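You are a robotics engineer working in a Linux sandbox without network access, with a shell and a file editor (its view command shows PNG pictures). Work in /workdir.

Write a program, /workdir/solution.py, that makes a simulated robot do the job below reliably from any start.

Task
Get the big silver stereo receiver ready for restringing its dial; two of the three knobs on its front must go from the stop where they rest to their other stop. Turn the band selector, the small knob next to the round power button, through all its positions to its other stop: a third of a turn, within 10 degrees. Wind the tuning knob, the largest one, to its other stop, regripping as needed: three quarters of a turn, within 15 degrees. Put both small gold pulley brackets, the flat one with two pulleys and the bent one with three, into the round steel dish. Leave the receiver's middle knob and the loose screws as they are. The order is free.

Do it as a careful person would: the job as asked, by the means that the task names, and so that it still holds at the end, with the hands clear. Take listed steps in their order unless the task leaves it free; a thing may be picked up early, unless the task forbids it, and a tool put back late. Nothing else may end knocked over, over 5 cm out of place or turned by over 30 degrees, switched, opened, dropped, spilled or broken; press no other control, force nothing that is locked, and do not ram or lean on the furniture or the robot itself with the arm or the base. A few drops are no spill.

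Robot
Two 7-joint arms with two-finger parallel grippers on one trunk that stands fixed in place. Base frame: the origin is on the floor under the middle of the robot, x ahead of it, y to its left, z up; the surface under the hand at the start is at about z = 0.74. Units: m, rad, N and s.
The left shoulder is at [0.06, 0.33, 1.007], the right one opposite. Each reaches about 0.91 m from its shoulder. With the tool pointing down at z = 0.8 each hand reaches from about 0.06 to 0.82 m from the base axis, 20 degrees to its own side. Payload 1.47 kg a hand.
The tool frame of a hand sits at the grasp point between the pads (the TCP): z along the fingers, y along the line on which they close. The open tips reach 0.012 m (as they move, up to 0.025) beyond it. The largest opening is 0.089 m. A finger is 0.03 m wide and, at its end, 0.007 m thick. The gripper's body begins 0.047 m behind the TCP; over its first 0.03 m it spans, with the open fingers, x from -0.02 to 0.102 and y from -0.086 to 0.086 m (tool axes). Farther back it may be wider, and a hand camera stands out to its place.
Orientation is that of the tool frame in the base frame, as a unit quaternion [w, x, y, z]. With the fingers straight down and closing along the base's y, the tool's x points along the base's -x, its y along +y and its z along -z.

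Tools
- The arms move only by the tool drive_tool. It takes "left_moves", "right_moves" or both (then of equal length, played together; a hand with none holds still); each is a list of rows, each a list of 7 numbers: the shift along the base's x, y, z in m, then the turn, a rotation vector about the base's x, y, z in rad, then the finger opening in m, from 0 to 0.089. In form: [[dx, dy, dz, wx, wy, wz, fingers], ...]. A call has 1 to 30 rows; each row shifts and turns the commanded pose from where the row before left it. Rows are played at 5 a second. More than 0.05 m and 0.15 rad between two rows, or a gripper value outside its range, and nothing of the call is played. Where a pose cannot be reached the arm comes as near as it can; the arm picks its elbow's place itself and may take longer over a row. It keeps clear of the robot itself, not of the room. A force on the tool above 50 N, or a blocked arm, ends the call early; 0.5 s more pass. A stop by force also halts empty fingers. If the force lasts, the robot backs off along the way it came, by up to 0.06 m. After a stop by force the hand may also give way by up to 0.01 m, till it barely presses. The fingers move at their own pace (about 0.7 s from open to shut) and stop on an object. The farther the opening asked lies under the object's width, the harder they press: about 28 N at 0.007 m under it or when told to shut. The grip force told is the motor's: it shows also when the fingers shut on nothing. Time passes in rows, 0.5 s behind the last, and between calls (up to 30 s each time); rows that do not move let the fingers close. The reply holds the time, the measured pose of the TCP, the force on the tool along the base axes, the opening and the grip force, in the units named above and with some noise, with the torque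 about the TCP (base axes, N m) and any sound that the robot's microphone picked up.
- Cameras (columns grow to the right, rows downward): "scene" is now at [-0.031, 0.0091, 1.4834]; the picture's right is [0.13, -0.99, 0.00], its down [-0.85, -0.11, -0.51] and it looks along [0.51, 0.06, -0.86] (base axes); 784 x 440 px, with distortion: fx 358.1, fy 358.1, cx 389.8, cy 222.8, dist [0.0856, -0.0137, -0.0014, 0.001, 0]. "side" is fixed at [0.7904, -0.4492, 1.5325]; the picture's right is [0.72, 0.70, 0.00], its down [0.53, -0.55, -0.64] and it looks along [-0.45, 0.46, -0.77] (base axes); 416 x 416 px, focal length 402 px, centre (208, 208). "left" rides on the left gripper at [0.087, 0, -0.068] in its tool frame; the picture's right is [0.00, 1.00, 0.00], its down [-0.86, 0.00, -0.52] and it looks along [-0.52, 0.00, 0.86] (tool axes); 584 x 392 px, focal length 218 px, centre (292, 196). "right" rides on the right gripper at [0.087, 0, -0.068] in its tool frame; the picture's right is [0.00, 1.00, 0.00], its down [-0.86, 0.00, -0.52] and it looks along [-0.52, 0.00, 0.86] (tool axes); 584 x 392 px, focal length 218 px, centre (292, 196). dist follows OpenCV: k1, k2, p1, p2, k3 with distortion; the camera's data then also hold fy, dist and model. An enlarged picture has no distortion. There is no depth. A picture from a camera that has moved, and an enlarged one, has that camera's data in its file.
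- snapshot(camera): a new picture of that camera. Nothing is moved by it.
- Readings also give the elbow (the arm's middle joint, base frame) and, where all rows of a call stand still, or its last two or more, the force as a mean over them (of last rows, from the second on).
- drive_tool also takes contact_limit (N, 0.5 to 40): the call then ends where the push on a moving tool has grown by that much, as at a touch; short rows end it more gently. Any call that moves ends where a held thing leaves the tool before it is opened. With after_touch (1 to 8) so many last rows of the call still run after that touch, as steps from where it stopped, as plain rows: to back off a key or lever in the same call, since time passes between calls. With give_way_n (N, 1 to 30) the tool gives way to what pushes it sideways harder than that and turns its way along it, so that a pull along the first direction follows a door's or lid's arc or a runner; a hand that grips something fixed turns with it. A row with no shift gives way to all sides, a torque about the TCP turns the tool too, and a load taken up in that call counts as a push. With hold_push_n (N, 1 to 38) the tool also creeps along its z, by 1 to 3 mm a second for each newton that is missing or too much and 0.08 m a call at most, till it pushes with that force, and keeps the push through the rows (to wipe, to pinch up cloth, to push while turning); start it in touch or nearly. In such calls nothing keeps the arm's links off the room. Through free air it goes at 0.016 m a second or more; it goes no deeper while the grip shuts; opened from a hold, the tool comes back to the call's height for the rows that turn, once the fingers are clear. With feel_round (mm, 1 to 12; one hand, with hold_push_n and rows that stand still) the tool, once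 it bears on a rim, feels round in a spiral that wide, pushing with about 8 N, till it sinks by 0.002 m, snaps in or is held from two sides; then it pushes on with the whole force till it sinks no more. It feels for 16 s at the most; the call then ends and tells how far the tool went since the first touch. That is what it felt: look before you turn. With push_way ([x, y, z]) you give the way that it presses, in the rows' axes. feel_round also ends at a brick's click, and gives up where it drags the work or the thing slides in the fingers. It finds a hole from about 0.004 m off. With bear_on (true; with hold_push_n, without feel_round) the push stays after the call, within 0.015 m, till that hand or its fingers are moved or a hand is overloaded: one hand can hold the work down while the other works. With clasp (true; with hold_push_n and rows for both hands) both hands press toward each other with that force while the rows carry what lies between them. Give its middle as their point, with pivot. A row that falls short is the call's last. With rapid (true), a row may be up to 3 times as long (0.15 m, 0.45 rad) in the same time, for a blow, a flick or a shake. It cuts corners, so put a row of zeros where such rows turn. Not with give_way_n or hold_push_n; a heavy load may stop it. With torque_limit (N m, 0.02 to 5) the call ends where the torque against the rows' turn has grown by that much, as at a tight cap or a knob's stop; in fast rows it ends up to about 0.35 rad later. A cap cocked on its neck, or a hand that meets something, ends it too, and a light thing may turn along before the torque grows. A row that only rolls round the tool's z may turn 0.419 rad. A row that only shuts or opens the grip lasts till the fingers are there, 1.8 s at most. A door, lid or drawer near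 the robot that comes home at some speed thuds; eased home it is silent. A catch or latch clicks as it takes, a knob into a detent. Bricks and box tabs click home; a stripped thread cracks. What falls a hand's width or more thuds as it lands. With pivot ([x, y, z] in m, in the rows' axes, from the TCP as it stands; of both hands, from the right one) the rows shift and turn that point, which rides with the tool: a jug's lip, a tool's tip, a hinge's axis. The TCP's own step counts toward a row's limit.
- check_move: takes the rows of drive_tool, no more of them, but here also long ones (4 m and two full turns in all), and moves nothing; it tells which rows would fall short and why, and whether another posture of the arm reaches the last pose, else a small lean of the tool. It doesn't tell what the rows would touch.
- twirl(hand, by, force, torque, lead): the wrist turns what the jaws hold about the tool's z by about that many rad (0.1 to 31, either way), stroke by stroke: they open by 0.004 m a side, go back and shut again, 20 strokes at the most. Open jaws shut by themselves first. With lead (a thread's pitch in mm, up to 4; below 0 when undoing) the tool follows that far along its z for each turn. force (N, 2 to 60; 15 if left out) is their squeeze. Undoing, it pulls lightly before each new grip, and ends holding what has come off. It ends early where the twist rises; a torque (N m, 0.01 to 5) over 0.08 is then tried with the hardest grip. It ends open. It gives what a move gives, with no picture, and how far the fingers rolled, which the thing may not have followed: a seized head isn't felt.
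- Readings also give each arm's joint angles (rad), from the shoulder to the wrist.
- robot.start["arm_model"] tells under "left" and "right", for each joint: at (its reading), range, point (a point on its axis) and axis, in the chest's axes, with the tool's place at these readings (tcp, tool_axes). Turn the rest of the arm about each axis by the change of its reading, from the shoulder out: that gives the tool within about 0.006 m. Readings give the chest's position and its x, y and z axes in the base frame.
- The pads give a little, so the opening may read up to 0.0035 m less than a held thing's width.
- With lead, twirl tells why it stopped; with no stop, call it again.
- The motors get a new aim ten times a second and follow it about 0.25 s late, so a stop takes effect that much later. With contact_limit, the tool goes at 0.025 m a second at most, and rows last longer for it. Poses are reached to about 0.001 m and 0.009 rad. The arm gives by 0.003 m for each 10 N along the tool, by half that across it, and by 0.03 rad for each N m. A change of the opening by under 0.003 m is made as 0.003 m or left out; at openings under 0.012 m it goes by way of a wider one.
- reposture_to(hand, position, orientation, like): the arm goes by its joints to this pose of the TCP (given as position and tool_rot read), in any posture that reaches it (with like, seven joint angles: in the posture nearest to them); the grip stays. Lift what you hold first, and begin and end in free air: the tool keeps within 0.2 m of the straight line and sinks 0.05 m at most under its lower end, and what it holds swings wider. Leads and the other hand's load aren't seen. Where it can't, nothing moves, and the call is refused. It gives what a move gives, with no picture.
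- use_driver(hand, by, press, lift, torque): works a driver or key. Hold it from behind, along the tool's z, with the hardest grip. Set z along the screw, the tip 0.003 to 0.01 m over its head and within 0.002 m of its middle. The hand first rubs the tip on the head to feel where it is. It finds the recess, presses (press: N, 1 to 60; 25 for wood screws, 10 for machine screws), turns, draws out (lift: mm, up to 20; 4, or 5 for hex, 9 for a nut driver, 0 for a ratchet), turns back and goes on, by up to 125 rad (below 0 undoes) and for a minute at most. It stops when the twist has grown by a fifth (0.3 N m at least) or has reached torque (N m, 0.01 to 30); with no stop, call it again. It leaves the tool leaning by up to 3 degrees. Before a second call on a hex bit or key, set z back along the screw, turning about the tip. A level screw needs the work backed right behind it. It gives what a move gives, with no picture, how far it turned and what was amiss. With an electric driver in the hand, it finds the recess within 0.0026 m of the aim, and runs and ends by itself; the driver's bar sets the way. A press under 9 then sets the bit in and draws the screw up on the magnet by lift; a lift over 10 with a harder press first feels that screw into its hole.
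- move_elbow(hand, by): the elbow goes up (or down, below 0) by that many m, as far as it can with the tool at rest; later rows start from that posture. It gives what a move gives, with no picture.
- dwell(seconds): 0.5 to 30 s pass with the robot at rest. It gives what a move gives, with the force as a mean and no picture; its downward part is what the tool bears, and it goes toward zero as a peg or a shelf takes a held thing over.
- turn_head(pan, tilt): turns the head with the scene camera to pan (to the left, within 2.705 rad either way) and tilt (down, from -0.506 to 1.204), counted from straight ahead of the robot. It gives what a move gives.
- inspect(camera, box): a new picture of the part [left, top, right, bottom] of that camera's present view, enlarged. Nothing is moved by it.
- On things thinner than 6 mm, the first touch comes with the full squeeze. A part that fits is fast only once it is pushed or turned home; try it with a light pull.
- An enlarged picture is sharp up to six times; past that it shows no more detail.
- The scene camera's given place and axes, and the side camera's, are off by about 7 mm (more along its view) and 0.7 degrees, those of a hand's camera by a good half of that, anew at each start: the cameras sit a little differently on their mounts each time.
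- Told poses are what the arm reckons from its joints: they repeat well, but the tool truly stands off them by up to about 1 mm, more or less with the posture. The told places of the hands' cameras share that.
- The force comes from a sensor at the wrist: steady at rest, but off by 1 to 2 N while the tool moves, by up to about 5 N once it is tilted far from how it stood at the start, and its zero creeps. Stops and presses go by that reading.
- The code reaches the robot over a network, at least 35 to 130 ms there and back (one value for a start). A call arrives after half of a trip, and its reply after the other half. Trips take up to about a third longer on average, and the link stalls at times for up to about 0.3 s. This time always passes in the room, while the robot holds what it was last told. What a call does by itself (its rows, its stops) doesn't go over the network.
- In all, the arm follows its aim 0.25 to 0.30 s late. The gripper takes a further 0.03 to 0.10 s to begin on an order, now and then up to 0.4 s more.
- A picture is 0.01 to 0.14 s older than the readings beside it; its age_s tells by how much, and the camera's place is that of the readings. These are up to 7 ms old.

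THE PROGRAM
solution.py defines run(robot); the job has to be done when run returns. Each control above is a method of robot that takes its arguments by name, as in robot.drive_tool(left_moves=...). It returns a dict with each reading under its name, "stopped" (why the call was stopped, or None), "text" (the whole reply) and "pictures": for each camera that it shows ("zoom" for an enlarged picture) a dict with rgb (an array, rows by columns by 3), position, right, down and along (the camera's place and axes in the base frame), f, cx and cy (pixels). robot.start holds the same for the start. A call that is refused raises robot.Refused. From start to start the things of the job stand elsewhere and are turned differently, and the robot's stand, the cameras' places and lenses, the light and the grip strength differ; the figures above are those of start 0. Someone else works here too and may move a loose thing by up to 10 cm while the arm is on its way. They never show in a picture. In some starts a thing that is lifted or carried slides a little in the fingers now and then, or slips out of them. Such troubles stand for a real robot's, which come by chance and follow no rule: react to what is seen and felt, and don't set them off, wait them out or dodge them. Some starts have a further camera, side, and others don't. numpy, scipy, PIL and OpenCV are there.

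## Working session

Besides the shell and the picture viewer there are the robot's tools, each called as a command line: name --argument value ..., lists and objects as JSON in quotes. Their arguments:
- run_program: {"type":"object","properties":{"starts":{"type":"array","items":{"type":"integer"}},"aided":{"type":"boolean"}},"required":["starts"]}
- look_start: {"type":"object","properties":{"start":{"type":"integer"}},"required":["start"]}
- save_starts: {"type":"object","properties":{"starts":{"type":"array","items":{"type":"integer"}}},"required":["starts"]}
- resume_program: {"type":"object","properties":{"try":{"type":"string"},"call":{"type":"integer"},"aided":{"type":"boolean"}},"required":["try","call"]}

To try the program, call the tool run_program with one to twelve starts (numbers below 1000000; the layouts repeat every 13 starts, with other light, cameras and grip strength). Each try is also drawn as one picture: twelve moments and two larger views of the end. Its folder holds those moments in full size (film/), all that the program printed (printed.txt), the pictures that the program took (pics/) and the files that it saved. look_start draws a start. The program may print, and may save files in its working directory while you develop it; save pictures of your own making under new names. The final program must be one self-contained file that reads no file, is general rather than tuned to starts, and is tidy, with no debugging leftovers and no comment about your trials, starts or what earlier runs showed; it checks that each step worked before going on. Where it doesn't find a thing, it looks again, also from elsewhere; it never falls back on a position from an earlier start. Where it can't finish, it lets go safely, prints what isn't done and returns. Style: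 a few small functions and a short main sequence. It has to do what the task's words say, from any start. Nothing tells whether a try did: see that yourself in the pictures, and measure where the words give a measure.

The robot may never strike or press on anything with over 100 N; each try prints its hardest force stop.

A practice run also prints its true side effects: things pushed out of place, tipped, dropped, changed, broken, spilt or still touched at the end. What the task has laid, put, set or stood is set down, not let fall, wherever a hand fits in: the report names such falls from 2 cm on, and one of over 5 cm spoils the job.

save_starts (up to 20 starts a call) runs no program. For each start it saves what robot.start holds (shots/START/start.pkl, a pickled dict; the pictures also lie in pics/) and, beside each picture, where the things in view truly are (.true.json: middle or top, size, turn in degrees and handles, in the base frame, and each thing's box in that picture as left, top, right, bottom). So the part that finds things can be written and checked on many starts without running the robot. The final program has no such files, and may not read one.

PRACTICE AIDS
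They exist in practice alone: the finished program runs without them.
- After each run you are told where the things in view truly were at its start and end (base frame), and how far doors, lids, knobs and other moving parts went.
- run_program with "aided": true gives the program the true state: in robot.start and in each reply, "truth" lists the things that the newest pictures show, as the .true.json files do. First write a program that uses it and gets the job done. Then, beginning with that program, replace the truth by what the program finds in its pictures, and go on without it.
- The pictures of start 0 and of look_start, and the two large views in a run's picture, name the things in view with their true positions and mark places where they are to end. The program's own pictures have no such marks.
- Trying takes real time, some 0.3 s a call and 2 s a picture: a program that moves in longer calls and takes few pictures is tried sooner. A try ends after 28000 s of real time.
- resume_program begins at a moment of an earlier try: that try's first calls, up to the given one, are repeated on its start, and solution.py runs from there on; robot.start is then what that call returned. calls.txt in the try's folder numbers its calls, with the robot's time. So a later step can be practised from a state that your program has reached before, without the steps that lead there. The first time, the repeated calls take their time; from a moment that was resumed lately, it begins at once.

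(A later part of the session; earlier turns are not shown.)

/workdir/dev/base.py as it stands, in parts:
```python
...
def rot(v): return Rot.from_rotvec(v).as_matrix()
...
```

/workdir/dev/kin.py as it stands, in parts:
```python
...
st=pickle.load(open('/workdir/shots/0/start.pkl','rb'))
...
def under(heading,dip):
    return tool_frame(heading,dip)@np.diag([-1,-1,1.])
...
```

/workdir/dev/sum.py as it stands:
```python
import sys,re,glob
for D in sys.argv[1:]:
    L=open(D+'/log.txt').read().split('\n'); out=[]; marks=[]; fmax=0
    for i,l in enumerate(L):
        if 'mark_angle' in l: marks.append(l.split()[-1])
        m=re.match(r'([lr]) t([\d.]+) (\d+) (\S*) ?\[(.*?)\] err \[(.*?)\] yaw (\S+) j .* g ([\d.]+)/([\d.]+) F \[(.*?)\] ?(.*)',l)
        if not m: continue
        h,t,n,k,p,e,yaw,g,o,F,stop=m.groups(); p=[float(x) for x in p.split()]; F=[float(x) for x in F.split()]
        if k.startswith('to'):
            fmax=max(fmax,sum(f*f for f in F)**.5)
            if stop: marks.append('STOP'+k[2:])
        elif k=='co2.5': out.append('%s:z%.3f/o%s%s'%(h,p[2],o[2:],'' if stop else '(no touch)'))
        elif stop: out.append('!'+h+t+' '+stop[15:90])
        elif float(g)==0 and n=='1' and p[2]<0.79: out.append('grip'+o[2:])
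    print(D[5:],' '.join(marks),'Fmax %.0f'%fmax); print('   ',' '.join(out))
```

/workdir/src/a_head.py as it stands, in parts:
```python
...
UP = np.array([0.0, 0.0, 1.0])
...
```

run_program --starts '[3,5,6,7,8,9]'

```text
start 3: the program ran to its end; ended at 258 s after 167 calls; force stops 0; side effects: none; picture: runs/010_start3/film.png
truly, at the start (base frame, m): receiver band knob middle [0.638, 0.196, 0.79], turned to 0.0 degrees (shut 0.0, open 120.0); receiver tuning knob middle [0.703, 0.033, 0.804], turned to 0.0 degrees (shut 0.0, open 270.0); three pulley bracket middle [0.666, -0.2, 0.753], turned 57.0 degrees; steel parts dish middle [0.297, 0.096, 0.761], turned -57.0 degrees; two pulley bracket middle [0.529, 0.055, 0.746], turned 39.0 degrees; cross screwdriver middle [0.505, 0.21, 0.755], turned -82.0 degrees; snapped dial cord middle [0.547, -0.196, 0.751]; dial pointer carriage middle [0.538, -0.071, 0.747], turned -86.0 degrees; receiver power button middle [0.602, 0.305, 0.79], slid to -0.0 (shut 0.0, open 0.002); snapped dial cord middle [0.6, -0.198, 0.748]; dial cord pulley middle [0.526, 0.041, 0.749], turned to -0.0 degrees (shut 0.0, open 360.0); pliers middle [0.572, 0.253, 0.748], turned 105.0 degrees; dial cord pulley middle [0.523, 0.077, 0.749], turned to -0.0 degrees (shut 0.0, open 360.0); dial cord pulley middle [0.671, -0.207, 0.756], turned to -0.0 degrees (shut 0.0, open 360.0); receiver volume knob middle [0.668, 0.121, 0.79], turned to 0.0 degrees (shut 0.0, open 270.0); parts scale tare button middle [0.314, 0.495, 0.759], slid to -0.0 (shut 0.0, open 0.002)
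truly, at the end (base frame, m): receiver band knob middle [0.638, 0.196, 0.79], turned to 120.0 degrees (shut 0.0, open 120.0); receiver tuning knob middle [0.703, 0.033, 0.804], turned to 270.0 degrees (shut 0.0, open 270.0); three pulley bracket middle [0.3, 0.072, 0.767], turned -171.0 degrees; steel parts dish middle [0.297, 0.096, 0.761], turned -57.0 degrees; two pulley bracket middle [0.3, 0.121, 0.76], turned 108.0 degrees; parts scale tare button middle [0.314, 0.495, 0.759], slid to -0.0 (shut 0.0, open 0.002); parts scale middle [0.4, 0.55, 0.749], turned -90.0 degrees; sorting tray middle [0.528, -0.485, 0.75], turned -90.0 degrees; receiver power button middle [0.602, 0.305, 0.79], slid to -0.0 (shut 0.0, open 0.002); cross screwdriver middle [0.505, 0.21, 0.755], turned -82.0 degrees; dial cord pulley middle [0.278, 0.124, 0.763], turned to -0.0 degrees (shut 0.0, open 360.0); dial cord pulley middle [0.312, 0.113, 0.763], turned to -2.5 degrees (shut 0.0, open 360.0)
truly, parts that move: receiver band knob turns from 0 (shut) to 120 (open) degrees: 0 at the start, 0 to 120 on the way, 120 at the end; receiver tuning knob turns from 0 (shut) to 270 (open) degrees: 0 at the start, 0 to 270 on the way, 270 at the end; receiver power button slides from 0 (shut) to 2 (open) mm: -0 at the start, -0 to -0 on the way, -0 at the end; dial cord pulley turns from 0 (shut) to 360 (open) degrees: -0 at the start, -0 to -0 on the way, -0 at the end; dial cord pulley turns from 0 (shut) to 360 (open) degrees: -0 at the start, -0 to -0 on the way, -0 at the end; dial cord pulley turns from 0 (shut) to 360 (open) degrees: -0 at the start, -0 to -0 on the way, -0 at the end; receiver volume knob turns from 0 (shut) to 270 (open) degrees: 0 at the start, 0 to 0 on the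 way, 0 at the end; parts scale tare button slides from 0 (shut) to 2 (open) mm: -0 at the start, -0 to -0 on the way, -0 at the end
Done.

start 5: the program ran to its end; ended at 233 s after 163 calls; force stops 0; side effects: none; picture: runs/010_start5/film.png
truly, at the start (base frame, m): receiver band knob middle [0.638, 0.196, 0.79], turned to 0.0 degrees (shut 0.0, open 120.0); receiver tuning knob middle [0.703, 0.033, 0.804], turned to 0.0 degrees (shut 0.0, open 270.0); three pulley bracket middle [0.576, -0.305, 0.753], turned -115.0 degrees; steel parts dish middle [0.346, -0.102, 0.761], turned -109.0 degrees; two pulley bracket middle [0.493, -0.008, 0.746], turned -87.0 degrees; cross screwdriver middle [0.505, 0.21, 0.755], turned -82.0 degrees; receiver power button middle [0.602, 0.305, 0.79], slid to -0.0 (shut 0.0, open 0.002); pliers middle [0.572, 0.253, 0.748], turned 105.0 degrees; receiver volume knob middle [0.668, 0.121, 0.79], turned to 0.0 degrees (shut 0.0, open 270.0); dial cord pulley middle [0.483, 0.003, 0.749], turned to -0.0 degrees (shut 0.0, open 360.0); dial cord pulley middle [0.513, -0.017, 0.749], turned to -0.0 degrees (shut 0.0, open 360.0); snapped dial cord middle [0.547, -0.196, 0.751]; dial cord pulley middle [0.57, -0.299, 0.756], turned to -0.0 degrees (shut 0.0, open 360.0); stereo receiver middle [0.781, 0.21, 0.812], turned -68.0 degrees; dial cord spring middle [0.564, -0.177, 0.742], turned -19.0 degrees; snapped dial cord middle [0.6, -0.198, 0.748]
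truly, at the end (base frame, m): receiver band knob middle [0.638, 0.196, 0.79], turned to 120.0 degrees (shut 0.0, open 120.0); receiver tuning knob middle [0.703, 0.033, 0.804], turned to 269.6 degrees (shut 0.0, open 270.0); three pulley bracket middle [0.345, -0.083, 0.767], turned -162.0 degrees; steel parts dish middle [0.346, -0.102, 0.761], turned -109.0 degrees; two pulley bracket middle [0.348, -0.129, 0.76], turned -52.0 degrees; parts scale tare button middle [0.314, 0.495, 0.759], slid to -0.0 (shut 0.0, open 0.002); parts scale middle [0.4, 0.55, 0.749], turned -90.0 degrees; sorting tray middle [0.528, -0.485, 0.75], turned -90.0 degrees; receiver power button middle [0.602, 0.305, 0.79], slid to -0.0 (shut 0.0, open 0.002); cross screwdriver middle [0.505, 0.21, 0.755], turned -82.0 degrees; dial cord pulley middle [0.334, -0.126, 0.763], turned to -17.1 degrees (shut 0.0, open 360.0); dial cord pulley middle [0.37, -0.125, 0.763], turned to -0.1 degrees (shut 0.0, open 360.0)
truly, parts that move: receiver band knob turns from 0 (shut) to 120 (open) degrees: 0 at the start, 0 to 120 on the way, 120 at the end; receiver tuning knob turns from 0 (shut) to 270 (open) degrees: 0 at the start, 0 to 269.6 on the way, 269.6 at the end; receiver power button slides from 0 (shut) to 2 (open) mm: -0 at the start, -0 to -0 on the way, -0 at the end; receiver volume knob turns from 0 (shut) to 270 (open) degrees: 0 at the start, 0 to 0 on the way, 0 at the end; dial cord pulley turns from 0 (shut) to 360 (open) degrees: -0 at the start, -0 to -0 on the way, -0 at the end; dial cord pulley turns from 0 (shut) to 360 (open) degrees: -0 at the start, -0 to -0 on the way, -0 at the end; dial cord pulley turns from 0 (shut) to 360 (open) degrees: -0 at the start, -0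 to -0 on the way, -0 at the end; parts scale tare button slides from 0 (shut) to 2 (open) mm: -0 at the start, -0 to -0 on the way, -0 at the end
Done.

start 6: the program ran to its end; ended at 251 s after 170 calls; force stops 0; side effects: none; picture: runs/010_start6/film.png
truly, at the start (base frame, m): receiver band knob middle [0.688, 0.246, 0.79], turned to 0.0 degrees (shut 0.0, open 120.0); receiver tuning knob middle [0.753, 0.083, 0.804], turned to 0.0 degrees (shut 0.0, open 270.0); three pulley bracket middle [0.541, -0.218, 0.753], turned -166.0 degrees; steel parts dish middle [0.352, 0.246, 0.761], turned 64.0 degrees; two pulley bracket middle [0.571, 0.037, 0.746], turned -136.0 degrees; cross screwdriver middle [0.555, 0.26, 0.755], turned -82.0 degrees; receiver power button middle [0.652, 0.355, 0.79], slid to -0.0 (shut 0.0, open 0.002); pliers middle [0.622, 0.303, 0.748], turned 105.0 degrees; dial cord pulley middle [0.573, 0.051, 0.749], turned to -0.0 degrees (shut 0.0, open 360.0); receiver volume knob middle [0.718, 0.171, 0.79], turned to 0.0 degrees (shut 0.0, open 270.0); dial cord pulley middle [0.542, -0.209, 0.756], turned to -0.0 degrees (shut 0.0, open 360.0); dial cord pulley middle [0.579, 0.016, 0.749], turned to -0.0 degrees (shut 0.0, open 360.0); parts scale tare button middle [0.364, 0.545, 0.759], slid to -0.0 (shut 0.0, open 0.002); dial cord pulley middle [0.562, -0.214, 0.744], turned to 0.0 degrees (shut 0.0, open 360.0); snapped dial cord middle [0.597, -0.146, 0.751]; dial pointer carriage middle [0.588, -0.021, 0.747], turned -86.0 degrees
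truly, at the end (base frame, m): receiver band knob middle [0.688, 0.246, 0.79], turned to 120.0 degrees (shut 0.0, open 120.0); receiver tuning knob middle [0.753, 0.083, 0.804], turned to 269.7 degrees (shut 0.0, open 270.0); three pulley bracket middle [0.37, 0.229, 0.767], turned -125.0 degrees; steel parts dish middle [0.352, 0.246, 0.761], turned 64.0 degrees; two pulley bracket middle [0.334, 0.264, 0.764], turned -32.0 degrees; parts scale tare button middle [0.364, 0.545, 0.759], slid to -0.0 (shut 0.0, open 0.002); dial cord pulley middle [0.355, 0.273, 0.764], turned to 101.7 degrees (shut 0.0, open 360.0); dial cord pulley middle [0.32, 0.266, 0.761], turned to -1481.3 degrees (shut 0.0, open 360.0); parts scale middle [0.45, 0.6, 0.749], turned -90.0 degrees; dial cord pulley middle [0.365, 0.236, 0.77], turned to -3.6 degrees (shut 0.0, open 360.0); dial cord pulley middle [0.384, 0.246, 0.758], turned to 1.9 degrees (shut 0.0, open 360.0); dial cord pulley middle [0.374, 0.233, 0.761], turned to -0.0 degrees (shut 0.0, open 360.0); sorting tray middle [0.578, -0.435, 0.75], turned -90.0 degrees; cross screwdriver middle [0.555, 0.26, 0.755], turned -82.0 degrees
truly, parts that move: receiver band knob turns from 0 (shut) to 120 (open) degrees: 0 at the start, 0 to 120 on the way, 120 at the end; receiver tuning knob turns from 0 (shut) to 270 (open) degrees: 0 at the start, 0 to 269.7 on the way, 269.7 at the end; receiver power button slides from 0 (shut) to 2 (open) mm: -0 at the start, -0 to -0 on the way, -0 at the end; dial cord pulley turns from 0 (shut) to 360 (open) degrees: -0 at the start, -0 to -0 on the way, -0 at the end; receiver volume knob turns from 0 (shut) to 270 (open) degrees: 0 at the start, 0 to 0 on the way, 0 at the end; dial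 cord pulley turns from 0 (shut) to 360 (open) degrees: -0 at the start, -0 to -0 on the way, -0 at the end; dial cord pulley turns from 0 (shut) to 360 (open) degrees: -0 at the start, -0 to -0 on the way, -0 at the end; parts scale tare button slides from 0 (shut) to 2 (open) mm: -0 at the start, -0 to -0 on the way, -0 at the end
Done.

start 7: the program ran to its end; ended at 246 s after 173 calls; force stops 0; side effects: none; picture: runs/010_start7/film.png
truly, at the start (base frame, m): receiver band knob middle [0.688, 0.196, 0.79], turned to 0.0 degrees (shut 0.0, open 120.0); receiver tuning knob middle [0.753, 0.033, 0.804], turned to 0.0 degrees (shut 0.0, open 270.0); three pulley bracket middle [0.614, -0.315, 0.753], turned 121.0 degrees; steel parts dish middle [0.341, -0.055, 0.761], turned -60.0 degrees; two pulley bracket middle [0.584, 0.048, 0.746], turned -162.0 degrees; parts scale tare button middle [0.364, 0.495, 0.759], slid to -0.0 (shut 0.0, open 0.002); parts scale middle [0.45, 0.55, 0.749], turned -90.0 degrees; snapped dial cord middle [0.597, -0.196, 0.751]; dial pointer carriage middle [0.588, -0.071, 0.747], turned -86.0 degrees; dial cord pulley middle [0.623, -0.313, 0.756], turned to -0.0 degrees (shut 0.0, open 360.0); stereo receiver plug middle [0.73, 0.7, 0.788], turned -90.0 degrees; stereo receiver cord middle [0.72, 0.576, 0.753]
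truly, at the end (base frame, m): receiver band knob middle [0.688, 0.196, 0.79], turned to 120.0 degrees (shut 0.0, open 120.0); receiver tuning knob middle [0.753, 0.033, 0.804], turned to 269.6 degrees (shut 0.0, open 270.0); three pulley bracket middle [0.326, -0.074, 0.767], turned 147.0 degrees; steel parts dish middle [0.341, -0.055, 0.761], turned -60.0 degrees; two pulley bracket middle [0.357, -0.037, 0.76], turned 98.0 degrees; parts scale tare button middle [0.364, 0.495, 0.759], slid to -0.0 (shut 0.0, open 0.002); parts scale middle [0.45, 0.55, 0.749], turned -90.0 degrees; sorting tray middle [0.578, -0.485, 0.75], turned -90.0 degrees
truly, parts that move: receiver band knob turns from 0 (shut) to 120 (open) degrees: 0 at the start, 0 to 120 on the way, 120 at the end; receiver tuning knob turns from 0 (shut) to 270 (open) degrees: 0 at the start, 0 to 269.6 on the way, 269.6 at the end; parts scale tare button slides from 0 (shut) to 2 (open) mm: -0 at the start, -0 to -0 on the way, -0 at the end; dial cord pulley turns from 0 (shut) to 360 (open) degrees: -0 at the start, -0 to -0 on the way, -0 at the end; receiver power button slides from 0 (shut) to 2 (open) mm: -0 at the start, -0 to -0 on the way, -0 at the end; dial cord pulley turns from 0 (shut) to 360 (open) degrees: -0 at the start, -0 to -0 on the way, -0 at the end; dial cord pulley turns from 0 (shut) to 360 (open) degrees: -0 at the start, -0 to -0 on the way, -0 at the end; receiver volume knob turns from 0 (shut) to 270 (open) degrees: 0 at the start, 0 to 0 on the way, 0 at the end
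Done.

start 8: the program ran to its end; ended at 223 s after 160 calls; force stops 0; side effects: none; picture: runs/010_start8/film.png
truly, at the start (base frame, m): receiver band knob middle [0.638, 0.246, 0.79], turned to 0.0 degrees (shut 0.0, open 120.0); receiver tuning knob middle [0.703, 0.083, 0.804], turned to 0.0 degrees (shut 0.0, open 270.0); three pulley bracket middle [0.656, -0.163, 0.753], turned -52.0 degrees; steel parts dish middle [0.337, 0.046, 0.761], turned 52.0 degrees; two pulley bracket middle [0.476, 0.09, 0.746], turned 0.0 degrees; cross screwdriver middle [0.505, 0.26, 0.755], turned -82.0 degrees; snapped dial cord middle [0.547, -0.146, 0.751]; receiver power button middle [0.602, 0.355, 0.79], slid to -0.0 (shut 0.0, open 0.002); dial cord pulley middle [0.486, 0.11, 0.749], turned to -0.0 degrees (shut 0.0, open 360.0); pliers middle [0.572, 0.303, 0.748], turned 105.0 degrees; snapped dial cord middle [0.6, -0.148, 0.748]; dial pointer carriage middle [0.538, -0.021, 0.747], turned -86.0 degrees; receiver volume knob middle [0.668, 0.171, 0.79], turned to 0.0 degrees (shut 0.0, open 270.0); dial cord pulley middle [0.465, 0.081, 0.749], turned to -0.0 degrees (shut 0.0, open 360.0); dial cord pulley middle [0.648, -0.166, 0.756], turned to -0.0 degrees (shut 0.0, open 360.0); stereo receiver middle [0.781, 0.26, 0.812], turned -68.0 degrees
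truly, at the end (base frame, m): receiver band knob middle [0.638, 0.246, 0.79], turned to 120.0 degrees (shut 0.0, open 120.0); receiver tuning knob middle [0.703, 0.083, 0.804], turned to 269.7 degrees (shut 0.0, open 270.0); three pulley bracket middle [0.324, 0.024, 0.767], turned -10.0 degrees; steel parts dish middle [0.337, 0.046, 0.761], turned 52.0 degrees; two pulley bracket middle [0.345, 0.065, 0.76], turned -73.0 degrees; parts scale tare button middle [0.314, 0.545, 0.759], slid to -0.0 (shut 0.0, open 0.002); parts scale middle [0.4, 0.6, 0.749], turned -90.0 degrees; sorting tray middle [0.528, -0.435, 0.75], turned -90.0 degrees; cross screwdriver middle [0.505, 0.26, 0.755], turned -82.0 degrees; receiver power button middle [0.602, 0.355, 0.79], slid to -0.0 (shut 0.0, open 0.002); pulled tuning knob middle [0.53, -0.7, 0.749], turned -90.0 degrees; pliers middle [0.572, 0.303, 0.748], turned 105.0 degrees
truly, parts that move: receiver band knob turns from 0 (shut) to 120 (open) degrees: 0 at the start, 0 to 120 on the way, 120 at the end; receiver tuning knob turns from 0 (shut) to 270 (open) degrees: 0 at the start, 0 to 269.8 on the way, 269.7 at the end; receiver power button slides from 0 (shut) to 2 (open) mm: -0 at the start, -0 to -0 on the way, -0 at the end; dial cord pulley turns from 0 (shut) to 360 (open) degrees: -0 at the start, -0 to -0 on the way, -0 at the end; receiver volume knob turns from 0 (shut) to 270 (open) degrees: 0 at the start, 0 to 0 on the way, 0 at the end; dial cord pulley turns from 0 (shut) to 360 (open) degrees: -0 at the start, -0 to -0 on the way, -0 at the end; dial cord pulley turns from 0 (shut) to 360 (open) degrees: -0 at the start, -0 to -0 on the way, -0 at the end; parts scale tare button slides from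 0 (shut) to 2 (open) mm: -0 at the start, -0 to -0 on the way, -0 at the end
Done.

start 9: the program ran to its end; ended at 242 s after 164 calls; force stops 0; side effects: none; picture: runs/010_start9/film.png
truly, at the start (base frame, m): receiver band knob middle [0.638, 0.246, 0.79], turned to 0.0 degrees (shut 0.0, open 120.0); receiver tuning knob middle [0.703, 0.083, 0.804], turned to 0.0 degrees (shut 0.0, open 270.0); three pulley bracket middle [0.495, -0.262, 0.753], turned -178.0 degrees; steel parts dish middle [0.353, -0.103, 0.761], turned -137.0 degrees; two pulley bracket middle [0.504, 0.035, 0.746], turned -61.0 degrees; parts scale tare button middle [0.314, 0.545, 0.759], slid to -0.0 (shut 0.0, open 0.002); parts scale middle [0.4, 0.6, 0.749], turned -90.0 degrees; snapped dial cord middle [0.547, -0.146, 0.751]; dial cord pulley middle [0.498, -0.254, 0.756], turned to -0.0 degrees (shut 0.0, open 360.0); dial pointer carriage middle [0.538, -0.021, 0.747], turned -86.0 degrees; dial cord pulley middle [0.491, 0.041, 0.749], turned to -0.0 degrees (shut 0.0, open 360.0); dial cord pulley middle [0.527, 0.037, 0.749], turned to -0.0 degrees (shut 0.0, open 360.0); sorting tray middle [0.528, -0.435, 0.75], turned -90.0 degrees; stereo receiver cord middle [0.67, 0.626, 0.753]; zip bag middle [0.714, -0.292, 0.742], its own corners [[0.637, -0.372, 0.744], [0.798, -0.363, 0.745], [0.79, -0.214, 0.743], [0.63, -0.222, 0.745]], 100% lying open; stereo receiver plug middle [0.68, 0.75, 0.788], turned -90.0 degrees
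truly, at the end (base frame, m): receiver band knob middle [0.638, 0.246, 0.79], turned to 120.0 degrees (shut 0.0, open 120.0); receiver tuning knob middle [0.703, 0.083, 0.804], turned to 269.6 degrees (shut 0.0, open 270.0); three pulley bracket middle [0.343, -0.12, 0.767], turned 166.0 degrees; steel parts dish middle [0.353, -0.103, 0.761], turned -137.0 degrees; two pulley bracket middle [0.359, -0.084, 0.76], turned -82.0 degrees; parts scale tare button middle [0.314, 0.545, 0.759], slid to -0.0 (shut 0.0, open 0.002); parts scale middle [0.4, 0.6, 0.749], turned -90.0 degrees; sorting tray middle [0.528, -0.435, 0.75], turned -90.0 degrees; cross screwdriver middle [0.505, 0.26, 0.755], turned -82.0 degrees; receiver power button middle [0.602, 0.355, 0.79], slid to -0.0 (shut 0.0, open 0.002); pulled tuning knob middle [0.53, -0.7, 0.749], turned -90.0 degrees; pliers middle [0.572, 0.303, 0.748], turned 105.0 degrees; dial cord pulley middle [0.348, -0.123, 0.761], turned to -0.0 degrees (shut 0.0, open 360.0); dial cord pulley middle [0.363, -0.127, 0.758], turned to 2.8 degrees (shut 0.0, open 360.0); dial cord pulley middle [0.347, -0.113, 0.77], turned to 18.0 degrees (shut 0.0, open 360.0)
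truly, parts that move: receiver band knob turns from 0 (shut) to 120 (open) degrees: 0 at the start, 0 to 120 on the way, 120 at the end; receiver tuning knob turns from 0 (shut) to 270 (open) degrees: 0 at the start, 0 to 269.6 on the way, 269.6 at the end; parts scale tare button slides from 0 (shut) to 2 (open) mm: -0 at the start, -0 to -0 on the way, -0 at the end; dial cord pulley turns from 0 (shut) to 360 (open) degrees: -0 at the start, -0 to -0 on the way, -0 at the end; dial cord pulley turns from 0 (shut) to 360 (open) degrees: -0 at the start, -0 to -0 on the way, -0 at the end; dial cord pulley turns from 0 (shut) to 360 (open) degrees: -0 at the start, -0 to -0 on the way, -0 at the end; receiver power button slides from 0 (shut) to 2 (open) mm: -0 at the start, -0 to -0 on the way, -0 at the end; dial cord pulley turns from 0 (shut) to 360 (open) degrees: -0 at the start, -0 to -0 on the way, -0 at the end
Done.
```

```bash
cd /workdir; python3 dev/sum.py runs/010*; cat > dev/moved.py <<'E'
import sys,re,numpy as np
for D in sys.argv[1:]:
    out=[]
    for l in open(D+'/log.txt'):
        if 'find_dish' in l:
            v=re.findall(r'-?\d+\.\d+',l.split('find_dish')[1]); out.append('D(%.3f,%.3f)'%(float(v[0]),float(v[1])) if v else 'D-None')
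        elif 'find_brackets' in l: out.append('b%d'%l.count('array'))
        elif 'fit_outline' in l: out.append('f'+l.split(',')[-1].strip(' ]\n')[:4])
    print(D[5:],*out)
E
python3 dev/moved.py runs/010*
```

```text
010_start3 -132.0 -71.8 -17.0 STOP0.15 -19.3 -132.1 -75.6 -20.1 35.5 90.1 STOP0.15 133.0 Fmax 7
    l:z0.765/o0284 grip0172 l:z0.780/o0172 r:z0.764/o0388 grip0276 r:z0.779/o0276
010_start5 -136.6 -68.8 -7.9 STOP0.15 -12.6 -136.5 -75.1 -15.3 41.2 95.3 STOP0.15 131.9 Fmax 9
    r:z0.765/o0276 grip0173 r:z0.779/o0173 r:z0.764/o0391 grip0276 r:z0.780/o0271
010_start6 -132.3 -67.8 -7.7 STOP0.15 -12.9 -134.7 -76.3 -24.4 27.5 79.7 STOP0.15 129.8 Fmax 8
    l:z0.765/o0288 grip0164 l:z0.783/o0093 r:z0.763/o0384 grip0279 r:z0.779/o0276
010_start7 -134.7 -68.9 -9.1 STOP0.15 -13.7 -134.3 -84.9 -36.5 6.6 50.5 94.6 STOP0.15 131.4 Fmax 17
    l:z0.765/o0289 grip0119 l:z0.780/o0119 r:z0.764/o0391 grip0275 r:z0.779/o0275
010_start8 -135.6 -70.3 -8.8 STOP0.15 -12.1 -136.5 -74.0 -16.8 38.9 93.5 STOP0.15 132.2 Fmax 6
    l:z0.764/o0283 grip0168 l:z0.779/o0168 r:z0.764/o0391 grip0276 r:z0.780/o0271
010_start9 -133.7 -75.0 -13.7 STOP0.15 -20.4 -135.8 -78.1 -22.2 35.4 92.0 STOP0.15 134.5 Fmax 6
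    l:z0.765/o0279 grip0172 l:z0.779/o0172 r:z0.764/o0384 grip0276 r:z0.780/o0272
010_start3 f1.0 f1.0 f0.98 f0.94 D(0.285,0.091) b2 b1 b1 D(0.294,0.095) D(0.294,0.095) D(0.297,0.095) b1 D(0.285,0.091) b2 f0.85 b1 b1 D(0.294,0.095) D(0.294,0.095) D(0.296,0.096) b2
010_start5 f1.0 f1.0 f1.0 f0.94 D(0.348,-0.105) b2 f1.0 b1 b1 D(0.345,-0.103) D(0.345,-0.101) b1 D(0.348,-0.105) b3 b1 b1 D(0.343,-0.103) D(0.344,-0.103) D(0.345,-0.101) b2
010_start6 f1.0 f1.0 f1.0 f1.0 D(0.356,0.252) b2 b1 b1 D(0.353,0.246) D(0.353,0.246) D(0.353,0.246) b1 D(0.356,0.252) b1 f1.0 b1 b1 D(0.351,0.244) D(0.351,0.244) D(0.351,0.246) b2
010_start7 f1.0 f1.0 f1.0 f0.94 D(0.334,-0.060) b2 b1 b1 D(0.340,-0.056) D(0.340,-0.054) D(0.341,-0.056) b1 D(0.334,-0.060) b2 f1.0 b1 b1 D(0.340,-0.056) D(0.340,-0.056) D(0.343,-0.054) b2
010_start8 f0.97 f1.0 f1.0 f1.0 D(0.335,0.042) b2 b1 b1 D(0.338,0.048) D(0.337,0.048) D(0.338,0.046) b1 D(0.335,0.042) b1 f1.0 b1 b1 D(0.337,0.045) D(0.338,0.048) b2
010_start9 f0.85 f1.0 f1.0 f0.94 D(0.351,-0.098) b2 b1 b1 D(0.350,-0.102) D(0.350,-0.101) D(0.353,-0.102) b1 D(0.351,-0.098) b2 f1.0 b1 b1 D(0.353,-0.102) D(0.354,-0.102) b2
```

```bash
cd /workdir; f() { cut -c1-140 | sed 's/ yaw [-0-9.]*//; s/  */ /g'; }; n=$(grep -n "mark_angle" runs/010_start7/log.txt | sed -n 5p | cut -d: -f1); sed -n "$n,+16p" runs/010_start7/log.txt | f; echo; n=$(grep -n "co2.5" runs/010_start6/log.txt | head -1 | cut -d: -f1); sed -n "$n,+8p" runs/010_start6/log.txt | f;  n=$(grep -n "co2.5" runs/010_start7/log.txt | head -1 | cut -d: -f1); sed -n "$n,+3p" runs/010_start7/log.txt | f; n=$(grep -n "co2.5" runs/010_start7/log.txt | sed -n 3p | cut -d: -f1); sed -n "$n,+3p" runs/010_start7/log.txt | f
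```

```text
 [6] mark_angle -134.3
l t69.7 6 [0.7298 0.032 0.8156] err [0.7 1.2 0. ] j -1.2 0.3 -1.4 g 0.062/0.0619 F [1.5 0.6 1. ] 
l t71.4 1 [0.7297 0.031 0.8161] err [0.6 0.2 0.5] j -1.2 0.3 -1.4 g 0.039/0.0462 F [1.5 0.2 1.3] 
l t76.4 21 to0.3 [0.7327 0.0213 0.8171] err [-1.1 2. 1.5] j -0.9 1.4 -2.1 g 0.039/0.0459 F [11.7 -7.8 0.7] 
l t78.2 1 [0.7327 0.0213 0.8171] err [-1.1 2. 1.5] j -0.9 1.4 -2.1 g 0.062/0.0619 F [1.4 0. 0.7] 
 [7] mark_angle -84.9
l t81.2 11 [0.7263 0.0364 0.8159] err [-2.8 5.6 0.3] j -1.3 -0.1 -1.1 g 0.062/0.0619 F [1. 0.5 0.6] 
l t82.3 2 [0.7286 0.0306 0.8151] err [-0.5 -0.2 -0.5] j -1.1 0.2 -1.4 g 0.062/0.0619 F [ 1. -0.3 0.8] 
l t83.3 1 [0.7285 0.0301 0.8156] err [-0.6 -0.7 0. ] j -1.1 0.2 -1.4 g 0.039/0.0459 F [0.7 0.1 1.1] 
l t88.0 20 to0.3 [0.7312 0.0208 0.8167] err [-2.6 1.5 1.1] j -0.9 1.4 -2.1 g 0.039/0.0459 F [13.2 -8.4 0.8] 
l t89.9 1 [0.7312 0.0208 0.8167] err [-2.6 1.5 1.1] j -0.9 1.4 -2.1 g 0.062/0.0615 F [ 1.1 -0.1 0.9] 
 [8] mark_angle -36.5
l t92.8 11 [0.7251 0.0354 0.8167] err [-4. 4.6 1.1] j -1.1 -0.2 -1.2 g 0.062/0.0615 F [1.3 0.7 1.3] 
l t93.9 2 [0.7293 0.0316 0.8152] err [ 0.2 0.8 -0.4] j -1.0 0.2 -1.4 g 0.062/0.0615 F [1.1 0.6 1.1] 
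l t95.4 1 [0.7292 0.0304 0.8155] err [ 0.1 -0.4 -0.1] j -1.0 0.2 -1.4 g 0.039/0.0462 F [ 1.9 -2. 2.5] 
l t100.2 21 to0.3 [0.7309 0.0207 0.8162] err [-2.9 1.4 0.6] j -0.8 1.4 -2.1 g 0.039/0.0456 F [14.3 -9.5 0.5] 
l t102.0 1 [0.7307 0.0208 0.8159] err [-3.1 1.5 0.3] j -0.8 1.4 -2.1 g 0.062/0.0626 F [ 0.9 -0.3 0.3] 

l t152.6 20 co2.5 [0.5758 0.0343 0.7652] err [0.8 0.1 5.8] j -0.0 0.8 -0.7 g 0.029/0.0288 F [-0.1 -0.2 0.4] stopped in row 19 (le
l t153.8 1 [0.5761 0.0345 0.7658] err [0.3 0.2 0.6] j -0.0 0.8 -0.7 g 0.000/0.0164 F [ 0.7 -0.3 2.2] 
l t155.5 6 [0.5755 0.0346 0.821 ] err [-0.3 0.3 0.6] j -0.0 0.9 -0.7 g 0.000/0.0164 F [-0.1 -0.5 -0.1] 
l t160.7 23 [0.3473 0.2734 0.8205] err [-1.3 0.7 0.1] j -0.1 0.6 0.6 g 0.000/0.0099 F [ 0. -0.1 -0.1] 
 [16] find_dish [0.353 0.246 0.7404]
l t163.6 11 [0.3445 0.268 0.8202] err [-1.1 1.3 -0.2] j -0.1 0.6 0.6 g 0.000/0.0099 F [-0.1 -0.2 -0.2] 
 [17] find_dish [0.353 0.246 0.7404]
l t168.5 30 co2.5 [0.3439 0.2683 0.7828] err [-1.7 1.6 21.4] j -0.1 0.5 0.6 g 0.000/0.0093 F [ 0.1 -0.2 0. ] stopped in row 21 (
l t169.4 1 [0.344 0.2683 0.7829] err [0.1 0. 0.1] j -0.1 0.5 0.6 g 0.021/0.0208 F [ 0. -0.3 0.1] 
l t167.6 20 co2.5 [0.5858 0.0449 0.765 ] err [0.1 0.5 5.8] j -0.1 0.8 -1.2 g 0.028/0.0289 F [ 0.6 -0.6 0.3] stopped in row 18 (lef
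l t168.7 1 [0.5861 0.0448 0.7659] err [ 0.3 -0.1 0.9] j -0.1 0.8 -1.2 g 0.000/0.0119 F [ 1.1 -0.7 1.9] 
l t170.5 6 [0.5852 0.0455 0.82 ] err [-0.6 0.6 -0.2] j -0.1 0.9 -1.2 g 0.000/0.0119 F [ 0.7 0. -0.4] 
l t176.0 24 [ 0.3406 -0.0385 0.8197] err [-0.6 0.9 -0.5] j -0.2 0.7 -2.4 g 0.000/0.0119 F [ 0.8 -0.5 -0.3] 
r t217.0 20 co2.5 [ 0.615 -0.3148 0.764 ] err [ 0.1 -0.7 4.8] j 0.0 0.7 -2.0 g 0.039/0.0391 F [-0.2 0.1 0.9] stopped in row 1
r t218.1 1 [ 0.6153 -0.3144 0.7649] err [0.3 0.4 0.9] j 0.0 0.7 -2.0 g 0.000/0.0275 F [0.9 1.2 2. ] 
r t219.9 6 [ 0.6144 -0.3149 0.8211] err [-0.6 -0.1 0.9] j -0.0 0.8 -2.0 g 0.000/0.0275 F [-0.1 0.3 0.2] 
r t224.4 19 [ 0.3198 -0.0769 0.8199] err [-0.6 0.8 -0.3] j 0.1 0.6 -1.8 g 0.000/0.0275 F [0. 0.2 0.1] 
```

```bash
cd /workdir; cat > dev/k2.py <<'E'
from kin import *
hd=0.384; a=np.array([np.cos(hd),np.sin(hd),0]); O=np.array([0.761,0.037,0.804]); S=np.array([0.06,0.33,1.007])
for dip in(64,61,58):
    R0=under(hd,np.radians(dip)); p0=-0.007*a-0.002*UP-R0@[-0.015,0,0.024]; out=[]
    for th in(0,0.2,0.25,0.3,0.35,0.4,0.5):
        Q=rot(a*th); p=O+Q@p0; z=(Q@R0)[:,2]; c=p-0.247*z; d=c-S
        out.append(np.hypot(d@z,np.linalg.norm(d-(d@z)*z)-0.076))
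    print(dip,np.round(out,3))
m=st['arm_model']['left']; P=np.array(m['point']); print(np.linalg.norm(P[3]-P[0])+np.linalg.norm(P[4]-P[3]))
E
cd dev; python3 k2.py
```

```text
64 [0.595 0.631 0.64  0.649 0.658 0.668 0.686]
61 [0.588 0.623 0.631 0.64  0.649 0.658 0.676]
58 [0.582 0.615 0.623 0.632 0.641 0.649 0.667]
0.6488508165054452
```

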